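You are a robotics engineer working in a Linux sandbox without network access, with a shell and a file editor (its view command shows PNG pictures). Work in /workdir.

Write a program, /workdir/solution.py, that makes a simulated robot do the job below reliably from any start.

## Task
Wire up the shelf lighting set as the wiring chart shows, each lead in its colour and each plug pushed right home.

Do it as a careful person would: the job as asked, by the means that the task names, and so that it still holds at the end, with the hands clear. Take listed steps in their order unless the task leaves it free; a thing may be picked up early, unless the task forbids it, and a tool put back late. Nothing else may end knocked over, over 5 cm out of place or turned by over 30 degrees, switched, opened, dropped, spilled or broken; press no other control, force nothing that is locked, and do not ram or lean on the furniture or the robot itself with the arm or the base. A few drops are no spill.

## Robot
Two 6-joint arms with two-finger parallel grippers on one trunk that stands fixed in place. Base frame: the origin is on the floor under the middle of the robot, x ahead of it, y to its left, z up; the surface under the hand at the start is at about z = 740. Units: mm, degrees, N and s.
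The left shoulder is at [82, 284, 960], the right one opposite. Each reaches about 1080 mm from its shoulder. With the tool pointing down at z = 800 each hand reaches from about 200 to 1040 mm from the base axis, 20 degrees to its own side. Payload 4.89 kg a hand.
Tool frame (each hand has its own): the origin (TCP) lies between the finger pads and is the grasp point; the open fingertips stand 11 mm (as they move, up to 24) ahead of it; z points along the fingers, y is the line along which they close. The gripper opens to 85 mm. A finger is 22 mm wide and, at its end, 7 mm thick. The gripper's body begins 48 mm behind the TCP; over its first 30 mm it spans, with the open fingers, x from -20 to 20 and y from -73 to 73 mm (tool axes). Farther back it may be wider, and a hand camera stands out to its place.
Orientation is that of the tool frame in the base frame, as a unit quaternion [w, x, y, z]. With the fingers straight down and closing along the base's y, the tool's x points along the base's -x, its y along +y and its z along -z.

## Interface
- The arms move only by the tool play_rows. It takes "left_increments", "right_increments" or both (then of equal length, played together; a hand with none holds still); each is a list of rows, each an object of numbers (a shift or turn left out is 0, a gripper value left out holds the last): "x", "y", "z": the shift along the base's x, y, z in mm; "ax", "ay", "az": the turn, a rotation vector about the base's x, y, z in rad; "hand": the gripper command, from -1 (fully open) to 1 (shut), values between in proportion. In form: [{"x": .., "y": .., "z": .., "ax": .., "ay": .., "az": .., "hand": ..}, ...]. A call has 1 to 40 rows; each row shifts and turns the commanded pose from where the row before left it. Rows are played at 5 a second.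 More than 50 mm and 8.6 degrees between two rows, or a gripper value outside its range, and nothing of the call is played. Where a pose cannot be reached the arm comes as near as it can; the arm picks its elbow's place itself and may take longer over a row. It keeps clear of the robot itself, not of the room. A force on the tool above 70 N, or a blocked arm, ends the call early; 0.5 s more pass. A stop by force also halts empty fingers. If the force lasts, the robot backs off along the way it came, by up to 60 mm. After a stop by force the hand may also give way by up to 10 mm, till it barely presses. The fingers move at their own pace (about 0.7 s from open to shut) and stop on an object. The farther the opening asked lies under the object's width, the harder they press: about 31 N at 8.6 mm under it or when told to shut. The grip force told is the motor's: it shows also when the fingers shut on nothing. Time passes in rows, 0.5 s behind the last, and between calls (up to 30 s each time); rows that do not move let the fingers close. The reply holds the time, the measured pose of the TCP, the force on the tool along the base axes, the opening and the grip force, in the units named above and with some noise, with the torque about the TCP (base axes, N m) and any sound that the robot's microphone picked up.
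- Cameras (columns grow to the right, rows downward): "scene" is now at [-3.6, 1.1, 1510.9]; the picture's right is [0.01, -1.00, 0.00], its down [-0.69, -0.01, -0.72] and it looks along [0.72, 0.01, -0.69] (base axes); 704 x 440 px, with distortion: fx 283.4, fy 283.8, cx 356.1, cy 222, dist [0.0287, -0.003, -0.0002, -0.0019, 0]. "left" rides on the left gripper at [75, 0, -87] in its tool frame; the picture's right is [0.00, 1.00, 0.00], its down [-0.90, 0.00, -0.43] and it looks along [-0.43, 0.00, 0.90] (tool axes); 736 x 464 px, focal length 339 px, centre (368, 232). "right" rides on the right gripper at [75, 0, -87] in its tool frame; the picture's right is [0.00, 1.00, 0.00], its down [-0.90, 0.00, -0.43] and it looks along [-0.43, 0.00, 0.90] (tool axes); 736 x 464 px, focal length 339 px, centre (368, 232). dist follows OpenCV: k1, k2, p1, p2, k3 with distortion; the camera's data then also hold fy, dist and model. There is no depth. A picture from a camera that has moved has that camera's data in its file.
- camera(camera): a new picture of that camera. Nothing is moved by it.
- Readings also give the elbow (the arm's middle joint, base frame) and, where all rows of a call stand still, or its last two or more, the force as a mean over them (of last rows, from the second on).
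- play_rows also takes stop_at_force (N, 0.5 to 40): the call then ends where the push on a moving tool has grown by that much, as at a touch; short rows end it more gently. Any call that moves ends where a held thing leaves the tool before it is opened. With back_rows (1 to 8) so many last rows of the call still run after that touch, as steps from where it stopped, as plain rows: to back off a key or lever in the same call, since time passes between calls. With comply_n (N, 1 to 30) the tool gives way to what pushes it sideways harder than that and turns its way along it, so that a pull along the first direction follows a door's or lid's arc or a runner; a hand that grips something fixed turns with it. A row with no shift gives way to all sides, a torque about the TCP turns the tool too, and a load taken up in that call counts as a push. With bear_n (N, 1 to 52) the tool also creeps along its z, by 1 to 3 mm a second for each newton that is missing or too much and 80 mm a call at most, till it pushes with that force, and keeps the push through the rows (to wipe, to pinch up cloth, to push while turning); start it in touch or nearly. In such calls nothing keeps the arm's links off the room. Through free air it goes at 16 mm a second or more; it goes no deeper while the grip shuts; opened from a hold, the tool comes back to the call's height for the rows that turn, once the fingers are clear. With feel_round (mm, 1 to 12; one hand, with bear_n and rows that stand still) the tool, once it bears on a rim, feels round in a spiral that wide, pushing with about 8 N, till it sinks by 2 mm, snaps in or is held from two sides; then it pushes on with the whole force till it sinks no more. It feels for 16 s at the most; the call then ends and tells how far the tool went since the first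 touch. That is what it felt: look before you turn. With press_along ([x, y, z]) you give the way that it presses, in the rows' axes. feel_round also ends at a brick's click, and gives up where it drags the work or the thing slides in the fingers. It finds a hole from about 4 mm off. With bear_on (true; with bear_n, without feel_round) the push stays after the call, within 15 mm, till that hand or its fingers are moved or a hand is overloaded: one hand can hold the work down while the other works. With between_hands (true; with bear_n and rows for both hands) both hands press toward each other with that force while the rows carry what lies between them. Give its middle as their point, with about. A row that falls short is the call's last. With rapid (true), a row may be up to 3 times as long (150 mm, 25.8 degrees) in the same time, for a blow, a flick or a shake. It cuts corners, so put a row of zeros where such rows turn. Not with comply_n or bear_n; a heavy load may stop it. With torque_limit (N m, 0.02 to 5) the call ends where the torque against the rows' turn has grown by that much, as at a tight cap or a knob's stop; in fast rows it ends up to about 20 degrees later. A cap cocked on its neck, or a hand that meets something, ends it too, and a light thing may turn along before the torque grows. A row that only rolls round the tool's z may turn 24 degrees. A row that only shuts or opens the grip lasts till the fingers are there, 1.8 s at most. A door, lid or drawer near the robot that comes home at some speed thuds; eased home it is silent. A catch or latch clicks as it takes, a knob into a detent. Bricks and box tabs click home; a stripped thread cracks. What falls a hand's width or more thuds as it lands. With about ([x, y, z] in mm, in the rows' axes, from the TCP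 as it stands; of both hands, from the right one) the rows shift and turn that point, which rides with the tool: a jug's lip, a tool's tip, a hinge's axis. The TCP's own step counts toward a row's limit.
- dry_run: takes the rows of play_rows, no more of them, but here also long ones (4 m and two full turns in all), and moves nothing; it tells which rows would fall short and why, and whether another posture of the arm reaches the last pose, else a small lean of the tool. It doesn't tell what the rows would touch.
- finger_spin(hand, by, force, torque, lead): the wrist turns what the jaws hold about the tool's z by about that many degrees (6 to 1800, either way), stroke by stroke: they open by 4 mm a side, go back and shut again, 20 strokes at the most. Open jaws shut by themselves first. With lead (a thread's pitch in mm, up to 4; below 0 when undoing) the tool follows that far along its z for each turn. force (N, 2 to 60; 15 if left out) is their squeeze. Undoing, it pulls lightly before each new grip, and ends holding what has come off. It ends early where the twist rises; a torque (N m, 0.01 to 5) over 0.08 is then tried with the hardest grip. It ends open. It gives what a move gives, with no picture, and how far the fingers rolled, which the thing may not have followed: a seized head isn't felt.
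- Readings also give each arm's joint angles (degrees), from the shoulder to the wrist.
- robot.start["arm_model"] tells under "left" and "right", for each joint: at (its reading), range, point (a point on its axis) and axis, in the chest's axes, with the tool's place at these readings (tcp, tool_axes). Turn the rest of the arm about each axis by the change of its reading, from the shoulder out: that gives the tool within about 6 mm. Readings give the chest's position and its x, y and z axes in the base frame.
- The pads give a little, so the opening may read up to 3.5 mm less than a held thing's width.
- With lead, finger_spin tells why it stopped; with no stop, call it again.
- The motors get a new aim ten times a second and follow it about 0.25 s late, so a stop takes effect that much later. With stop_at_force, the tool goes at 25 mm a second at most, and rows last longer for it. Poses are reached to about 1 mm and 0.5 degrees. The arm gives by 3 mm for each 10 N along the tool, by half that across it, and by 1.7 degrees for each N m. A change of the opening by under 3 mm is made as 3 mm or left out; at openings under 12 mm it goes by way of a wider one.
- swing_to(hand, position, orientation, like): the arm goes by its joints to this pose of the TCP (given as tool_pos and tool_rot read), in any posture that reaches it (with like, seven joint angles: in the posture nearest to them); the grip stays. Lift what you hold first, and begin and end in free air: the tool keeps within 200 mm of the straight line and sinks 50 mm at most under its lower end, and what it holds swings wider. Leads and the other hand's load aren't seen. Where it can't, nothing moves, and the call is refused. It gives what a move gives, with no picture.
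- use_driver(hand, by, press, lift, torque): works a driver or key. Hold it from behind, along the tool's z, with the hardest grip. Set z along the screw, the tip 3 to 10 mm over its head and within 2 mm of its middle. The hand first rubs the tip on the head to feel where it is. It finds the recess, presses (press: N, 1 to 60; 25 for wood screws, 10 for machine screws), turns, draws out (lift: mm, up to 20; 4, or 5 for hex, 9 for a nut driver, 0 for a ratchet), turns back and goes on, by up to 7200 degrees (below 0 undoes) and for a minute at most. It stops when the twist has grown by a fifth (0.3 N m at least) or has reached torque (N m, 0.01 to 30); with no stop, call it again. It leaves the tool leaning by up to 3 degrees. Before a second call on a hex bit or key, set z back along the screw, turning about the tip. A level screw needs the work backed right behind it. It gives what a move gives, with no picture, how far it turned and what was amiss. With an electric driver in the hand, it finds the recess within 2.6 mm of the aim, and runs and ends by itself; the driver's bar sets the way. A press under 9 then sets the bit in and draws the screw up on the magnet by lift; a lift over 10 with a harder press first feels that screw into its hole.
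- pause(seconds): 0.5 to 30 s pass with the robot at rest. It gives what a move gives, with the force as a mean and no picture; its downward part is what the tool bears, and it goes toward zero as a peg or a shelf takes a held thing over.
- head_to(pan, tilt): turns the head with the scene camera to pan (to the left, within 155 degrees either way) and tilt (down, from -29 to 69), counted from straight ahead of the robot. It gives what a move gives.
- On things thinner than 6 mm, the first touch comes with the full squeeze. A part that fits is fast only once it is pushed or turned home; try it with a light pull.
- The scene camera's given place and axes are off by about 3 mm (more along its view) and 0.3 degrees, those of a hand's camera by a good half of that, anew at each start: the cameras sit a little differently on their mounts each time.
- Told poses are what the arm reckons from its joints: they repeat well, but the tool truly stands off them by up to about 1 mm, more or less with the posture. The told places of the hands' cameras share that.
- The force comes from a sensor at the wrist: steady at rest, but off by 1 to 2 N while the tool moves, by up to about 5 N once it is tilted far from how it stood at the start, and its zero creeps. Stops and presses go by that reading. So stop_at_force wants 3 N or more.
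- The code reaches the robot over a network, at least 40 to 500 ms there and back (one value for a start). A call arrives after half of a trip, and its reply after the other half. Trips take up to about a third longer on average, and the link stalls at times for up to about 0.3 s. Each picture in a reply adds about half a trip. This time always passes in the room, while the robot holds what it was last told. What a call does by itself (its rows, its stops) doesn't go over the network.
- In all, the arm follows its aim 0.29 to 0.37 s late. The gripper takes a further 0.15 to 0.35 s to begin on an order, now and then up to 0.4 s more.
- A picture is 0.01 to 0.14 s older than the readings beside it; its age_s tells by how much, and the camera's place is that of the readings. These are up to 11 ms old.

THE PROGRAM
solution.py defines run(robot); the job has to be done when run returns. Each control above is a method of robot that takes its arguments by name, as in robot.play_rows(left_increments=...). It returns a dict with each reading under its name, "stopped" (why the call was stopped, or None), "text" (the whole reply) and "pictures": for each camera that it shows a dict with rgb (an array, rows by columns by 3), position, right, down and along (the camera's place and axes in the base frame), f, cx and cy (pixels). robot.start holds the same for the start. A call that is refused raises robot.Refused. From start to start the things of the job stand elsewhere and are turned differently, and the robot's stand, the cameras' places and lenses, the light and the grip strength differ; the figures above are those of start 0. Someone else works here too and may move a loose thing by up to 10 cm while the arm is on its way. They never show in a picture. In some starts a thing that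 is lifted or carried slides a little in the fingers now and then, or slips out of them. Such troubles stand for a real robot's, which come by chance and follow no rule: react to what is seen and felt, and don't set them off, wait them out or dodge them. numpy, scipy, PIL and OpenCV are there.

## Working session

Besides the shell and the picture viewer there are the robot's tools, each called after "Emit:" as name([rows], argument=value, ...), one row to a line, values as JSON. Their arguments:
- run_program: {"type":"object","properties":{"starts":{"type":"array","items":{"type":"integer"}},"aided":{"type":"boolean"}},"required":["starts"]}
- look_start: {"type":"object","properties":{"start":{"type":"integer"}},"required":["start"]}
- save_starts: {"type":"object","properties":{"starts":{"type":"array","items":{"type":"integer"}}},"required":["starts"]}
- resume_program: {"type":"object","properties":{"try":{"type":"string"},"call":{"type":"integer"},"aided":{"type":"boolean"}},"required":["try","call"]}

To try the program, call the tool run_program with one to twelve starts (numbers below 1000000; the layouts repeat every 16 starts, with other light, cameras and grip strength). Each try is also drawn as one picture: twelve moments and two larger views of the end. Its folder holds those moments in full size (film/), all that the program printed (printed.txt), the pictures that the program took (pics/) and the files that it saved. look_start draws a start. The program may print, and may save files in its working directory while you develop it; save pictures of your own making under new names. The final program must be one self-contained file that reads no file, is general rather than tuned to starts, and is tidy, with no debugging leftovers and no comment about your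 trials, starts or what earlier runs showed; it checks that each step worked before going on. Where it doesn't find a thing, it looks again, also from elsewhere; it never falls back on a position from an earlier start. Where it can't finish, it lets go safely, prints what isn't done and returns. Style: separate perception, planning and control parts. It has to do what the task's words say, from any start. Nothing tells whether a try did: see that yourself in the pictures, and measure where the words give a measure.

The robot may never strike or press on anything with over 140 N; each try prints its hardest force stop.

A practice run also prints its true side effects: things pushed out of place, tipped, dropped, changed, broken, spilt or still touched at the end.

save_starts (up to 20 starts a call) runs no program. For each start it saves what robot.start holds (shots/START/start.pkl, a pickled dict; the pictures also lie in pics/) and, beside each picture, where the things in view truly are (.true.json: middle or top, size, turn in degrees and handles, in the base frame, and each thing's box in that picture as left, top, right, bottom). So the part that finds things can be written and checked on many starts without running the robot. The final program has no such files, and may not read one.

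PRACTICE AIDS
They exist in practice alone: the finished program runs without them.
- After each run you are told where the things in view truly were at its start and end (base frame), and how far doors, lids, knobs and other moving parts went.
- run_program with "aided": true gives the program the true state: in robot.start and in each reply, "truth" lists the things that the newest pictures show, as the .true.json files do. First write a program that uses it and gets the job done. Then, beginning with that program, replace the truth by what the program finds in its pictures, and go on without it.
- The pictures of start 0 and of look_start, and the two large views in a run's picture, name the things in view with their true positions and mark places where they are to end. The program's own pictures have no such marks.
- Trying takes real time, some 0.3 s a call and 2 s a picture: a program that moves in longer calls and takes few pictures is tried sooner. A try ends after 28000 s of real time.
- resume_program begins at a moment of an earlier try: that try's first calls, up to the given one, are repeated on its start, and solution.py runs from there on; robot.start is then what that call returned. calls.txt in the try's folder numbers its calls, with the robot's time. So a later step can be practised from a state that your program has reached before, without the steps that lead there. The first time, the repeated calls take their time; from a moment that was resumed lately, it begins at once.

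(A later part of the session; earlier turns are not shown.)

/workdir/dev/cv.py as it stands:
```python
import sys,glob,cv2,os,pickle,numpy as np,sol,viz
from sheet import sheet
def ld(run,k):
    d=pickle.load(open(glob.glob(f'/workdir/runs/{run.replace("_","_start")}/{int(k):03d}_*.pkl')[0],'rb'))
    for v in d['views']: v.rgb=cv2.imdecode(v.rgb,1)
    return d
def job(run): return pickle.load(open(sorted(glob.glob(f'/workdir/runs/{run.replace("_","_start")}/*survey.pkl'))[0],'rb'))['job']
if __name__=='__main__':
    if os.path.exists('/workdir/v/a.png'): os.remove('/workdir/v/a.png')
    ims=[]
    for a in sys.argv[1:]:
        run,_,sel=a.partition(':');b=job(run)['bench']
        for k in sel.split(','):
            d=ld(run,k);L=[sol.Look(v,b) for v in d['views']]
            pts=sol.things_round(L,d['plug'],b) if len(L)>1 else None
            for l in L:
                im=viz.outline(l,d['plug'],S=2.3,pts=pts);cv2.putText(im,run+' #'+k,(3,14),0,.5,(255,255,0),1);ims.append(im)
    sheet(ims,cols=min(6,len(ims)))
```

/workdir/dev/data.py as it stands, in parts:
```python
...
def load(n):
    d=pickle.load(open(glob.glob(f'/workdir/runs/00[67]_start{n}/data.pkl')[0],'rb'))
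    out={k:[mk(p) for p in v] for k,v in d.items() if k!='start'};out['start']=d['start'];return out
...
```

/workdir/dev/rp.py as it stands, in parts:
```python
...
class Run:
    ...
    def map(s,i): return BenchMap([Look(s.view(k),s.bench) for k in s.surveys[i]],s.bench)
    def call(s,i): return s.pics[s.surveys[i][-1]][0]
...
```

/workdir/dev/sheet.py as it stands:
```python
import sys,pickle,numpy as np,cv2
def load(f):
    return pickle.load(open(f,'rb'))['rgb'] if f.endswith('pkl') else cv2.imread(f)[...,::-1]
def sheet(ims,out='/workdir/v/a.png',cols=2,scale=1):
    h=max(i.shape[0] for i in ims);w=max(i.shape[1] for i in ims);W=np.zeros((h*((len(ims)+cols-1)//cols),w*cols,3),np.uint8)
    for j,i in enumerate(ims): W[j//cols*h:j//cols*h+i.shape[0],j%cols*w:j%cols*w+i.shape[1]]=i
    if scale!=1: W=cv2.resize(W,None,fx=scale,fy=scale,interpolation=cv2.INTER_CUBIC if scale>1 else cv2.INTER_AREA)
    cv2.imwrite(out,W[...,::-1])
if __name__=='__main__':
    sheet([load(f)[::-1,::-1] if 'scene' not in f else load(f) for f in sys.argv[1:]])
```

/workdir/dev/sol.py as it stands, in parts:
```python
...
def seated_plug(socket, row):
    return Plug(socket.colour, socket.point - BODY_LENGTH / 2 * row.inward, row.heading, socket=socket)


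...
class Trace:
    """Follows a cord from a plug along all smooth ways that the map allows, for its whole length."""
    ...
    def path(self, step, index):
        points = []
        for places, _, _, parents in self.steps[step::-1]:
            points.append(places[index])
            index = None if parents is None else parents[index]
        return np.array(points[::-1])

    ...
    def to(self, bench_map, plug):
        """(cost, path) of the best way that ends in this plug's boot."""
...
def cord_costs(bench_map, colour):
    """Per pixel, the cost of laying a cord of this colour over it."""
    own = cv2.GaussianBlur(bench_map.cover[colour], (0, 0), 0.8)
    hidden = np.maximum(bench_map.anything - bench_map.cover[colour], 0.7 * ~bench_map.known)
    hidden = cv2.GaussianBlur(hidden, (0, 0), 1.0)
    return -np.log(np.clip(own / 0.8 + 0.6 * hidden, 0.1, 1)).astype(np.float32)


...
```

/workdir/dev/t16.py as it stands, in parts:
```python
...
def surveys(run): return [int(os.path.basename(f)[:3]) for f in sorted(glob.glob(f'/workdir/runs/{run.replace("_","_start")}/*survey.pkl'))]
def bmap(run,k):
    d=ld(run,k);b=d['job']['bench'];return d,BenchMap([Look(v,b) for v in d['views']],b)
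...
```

View /workdir/v/a.png

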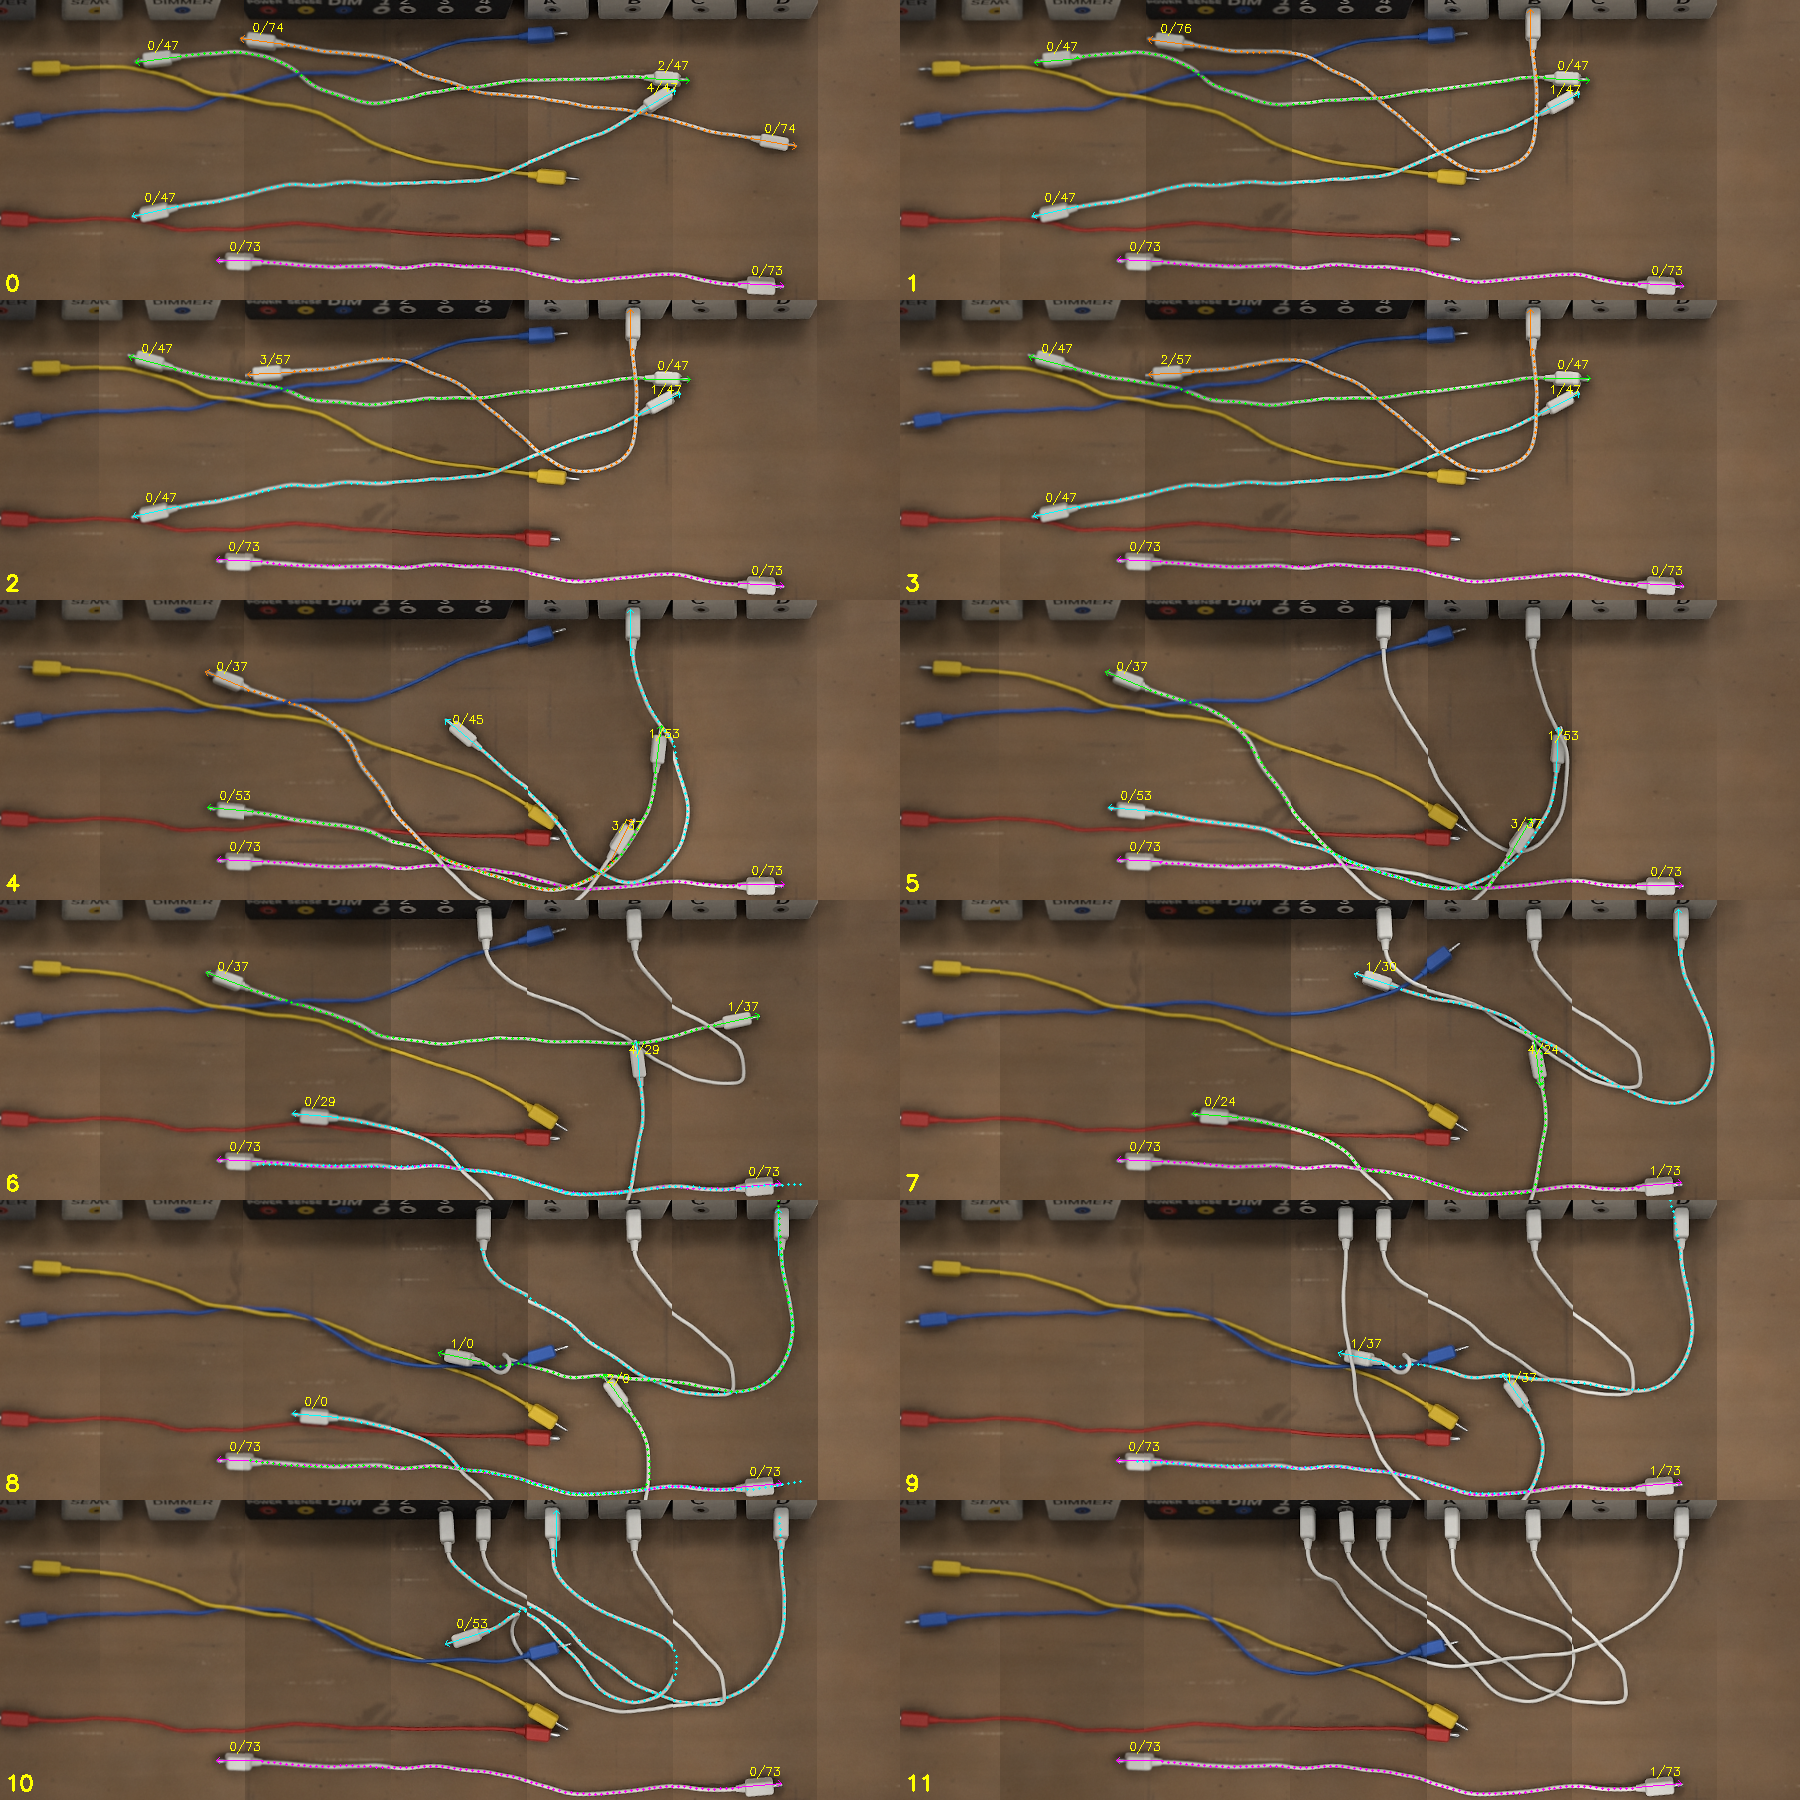

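```bash
cd /workdir/dev; cat > t31.py <<'E'
import pickle,glob,os,sol,sys
from sol import *
from cv import ld
from t16 import surveys
for d in sorted(glob.glob('/workdir/runs/01[4568]_start*')):
    run=os.path.basename(d).replace('_start','_');out=[]
    for k in surveys(run):
        D=pickle.load(open(f'{d}/{k:03d}_survey.pkl','rb'));W=[l for l in D['leads'] if l.colour=='white']
        out+=['#%d:%.0f%s'%(k,l.sureness,'' if len(l.ends)==2 else 'o') for l in W if l.ends[0].socket is not None and len(W)>1 and l.sureness<30]
    if out: print(run,*out)
E
python t31.py; cat > t32.py <<'E'
from t16 import *
import rp,itertools
from multiprocessing import Pool
def check(m,row,pairs):
    W=[p for p in pairs if p[0].colour=='white'];layer=cord_costs(m,'white')
    A=[seated_plug(p[0],row) for p in W];B=[seated_plug(p[1],row) for p in W]
    TA=[Trace(m,layer,e) for e in A];TB=[Trace(m,layer,e) for e in B]
    C=np.array([[min(TA[i].to(m,B[j])[0],TB[j].to(m,A[i])[0],99) for j in range(4)] for i in range(4)])
    tot={p:sum(min(C[i,j],45) for i,j in enumerate(p)) for p in itertools.permutations(range(4))}
    alt=min((v,p) for p,v in tot.items() if p!=(0,1,2,3))
    return 'diag %s chart %.0f alt %.0f %s'%(np.diag(C).round(),tot[0,1,2,3],alt[0],alt[1])
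def f(d):
    run=os.path.basename(d).replace('_start','_')
    if run.startswith('019'):
        r=rp.Run(run);return run+' '+check(r.map(-1),r.row,r.pairs)
    D,m=bmap(run,surveys(run)[-1]);return run+' '+check(m,m.bench.row,D['job']['pairs'])
with Pool(6) as p:
    for l in p.imap(f,sorted(glob.glob('/workdir/runs/01[5689]_start*'))): print(l)
E
nproc; python t32.py
```

```text
014_5 #6:22 #74:29 #74:29 #75:29 #75:29 #78:29 #78:29 #97:24 #99:7 #99:7 #101:8 #101:8 #103:24 #103:24 #106:24 #106:24
015_27 #34:24 #36:24 #38:24 #40:24 #42:24 #44:14 #46:16 #49:16
016_21 #18:18 #20:18 #22:18
016_25 #11:19
018_51 #6:14
2
015_16 diag [15. 21. 32. 99.] chart 112 alt 118 (1, 0, 2, 3)
015_23 diag [12. 99. 11. 99.] chart 113 alt 113 (0, 3, 2, 1)
015_26 diag [15. 21. 16. 34.] chart 86 alt 100 (1, 0, 2, 3)
015_27 diag [27. 99. 15. 34.] chart 121 alt 121 (0, 2, 1, 3)
015_28 diag [13. 20. 18. 21.] chart 73 alt 80 (1, 0, 2, 3)
015_29 diag [24. 99. 14. 20.] chart 104 alt 95 (3, 0, 2, 1)
015_30 diag [25. 17. 12. 99.] chart 99 alt 115 (1, 0, 2, 3)
015_31 diag [17. 25. 12. 55.] chart 99 alt 97 (0, 3, 2, 1)
016_17 diag [15. 14. 16. 24.] chart 69 alt 84 (1, 0, 2, 3)
016_18 diag [14. 14. 11. 15.] chart 54 alt 60 (1, 0, 2, 3)
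016_19 diag [12. 22. 13. 18.] chart 65 alt 70 (0, 1, 3, 2)
016_20 diag [12. 34. 12. 19.] chart 78 alt 81 (0, 1, 3, 2)
016_21 diag [16. 16. 12. 99.] chart 88 alt 93 (1, 0, 2, 3)
016_22 diag [16. 25. 11. 29.] chart 81 alt 110 (1, 0, 2, 3)
016_24 diag [14. 27. 52. 99.] chart 131 alt 115 (2, 1, 0, 3)
016_25 diag [15. 22. 12. 35.] chart 84 alt 84 (0, 1, 3, 2)
018_32 diag [14. 17. 33. 99.] chart 109 alt 117 (1, 0, 2, 3)
018_34 diag [19. 16. 12. 16.] chart 63 alt 68 (1, 0, 2, 3)
018_35 diag [10. 14. 12. 14.] chart 50 alt 58 (1, 0, 2, 3)
018_37 diag [ 9. 99. 99. 99.] chart 144 alt 144 (0, 1, 3, 2)
018_43 diag [19. 21. 17. 26.] chart 84 alt 93 (2, 1, 0, 3)
018_50 diag [13. 13. 11. 13.] chart 50 alt 56 (1, 0, 2, 3)
018_51 diag [99. 14. 11. 15.] chart 85 alt 92 (0, 1, 3, 2)
018_59 diag [82. 21. 16. 28.] chart 109 alt 110 (1, 0, 2, 3)
019_100 diag [15. 99. 37. 25.] chart 121 alt 96 (0, 2, 1, 3)
019_101 diag [22. 15. 99. 42.] chart 124 alt 127 (0, 1, 3, 2)
019_102 diag [11. 15. 12. 22.] chart 60 alt 72 (1, 0, 2, 3)
019_103 diag [12. 99. 11. 28.] chart 96 alt 110 (1, 0, 2, 3)
019_104 diag [18. 99. 30. 99.] chart 138 alt 129 (2, 0, 1, 3)
019_105 diag [17. 16. 23. 99.] chart 100 alt 108 (1, 0, 2, 3)
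019_106 diag [20. 20. 18. 31.] chart 89 alt 105 (1, 0, 2, 3)
019_107 diag [99. 18. 14. 23.] chart 99 alt 117 (1, 0, 2, 3)
```

```bash
cd /workdir/dev; cat > t33.py <<'E'
from rp import *
r=Run('019_103');last=0
for i,s in enumerate(r.surveys):
    between=[(p[0],p[1][0],[round(x) for x in p[2]['position']]) for p in r.pics[last:s[0]]]
    if i>9: print(i,r.call(i),between[:6])
    last=s[-1]+1
E
python t33.py; grep -v -E "play_rows$|camera$" ../runs/019_start103/calls.txt | head
```

```text
10 450 [(416, 'r', [826, 14, 930]), (418, 'r', [703, -70, 931]), (420, 'r', [738, 106, 930]), (422, 'r', [757, 82, 871]), (428, 'r', [746, -14, 857])]
11 494 [(453, 'l', [638, 332, 931]), (455, 'l', [797, 340, 930]), (458, 'l', [723, 210, 930]), (463, 'l', [723, 244, 868]), (473, 'l', [752, 236, 853])]
12 523 [(498, 'l', [817, 31, 930]), (500, 'l', [662, 68, 930]), (502, 'l', [768, 172, 929]), (507, 'l', [761, 135, 873])]
13 566 [(526, 'l', [753, 10, 931]), (529, 'l', [602, 63, 931]), (531, 'l', [722, 153, 930]), (535, 'l', [707, 123, 866]), (543, 'l', [751, 21, 853])]
14 607 [(569, 'l', [567, 260, 932]), (571, 'l', [726, 276, 930]), (573, 'l', [660, 143, 930]), (578, 'l', [652, 174, 867]), (586, 'l', [757, 326, 855])]
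15 645 [(610, 'l', [750, 99, 932]), (612, 'l', [606, 24, 930]), (614, 'l', [622, 174, 929]), (620, 'l', [637, 146, 865]), (625, 'l', [756, 56, 854])]
16 791 []
```

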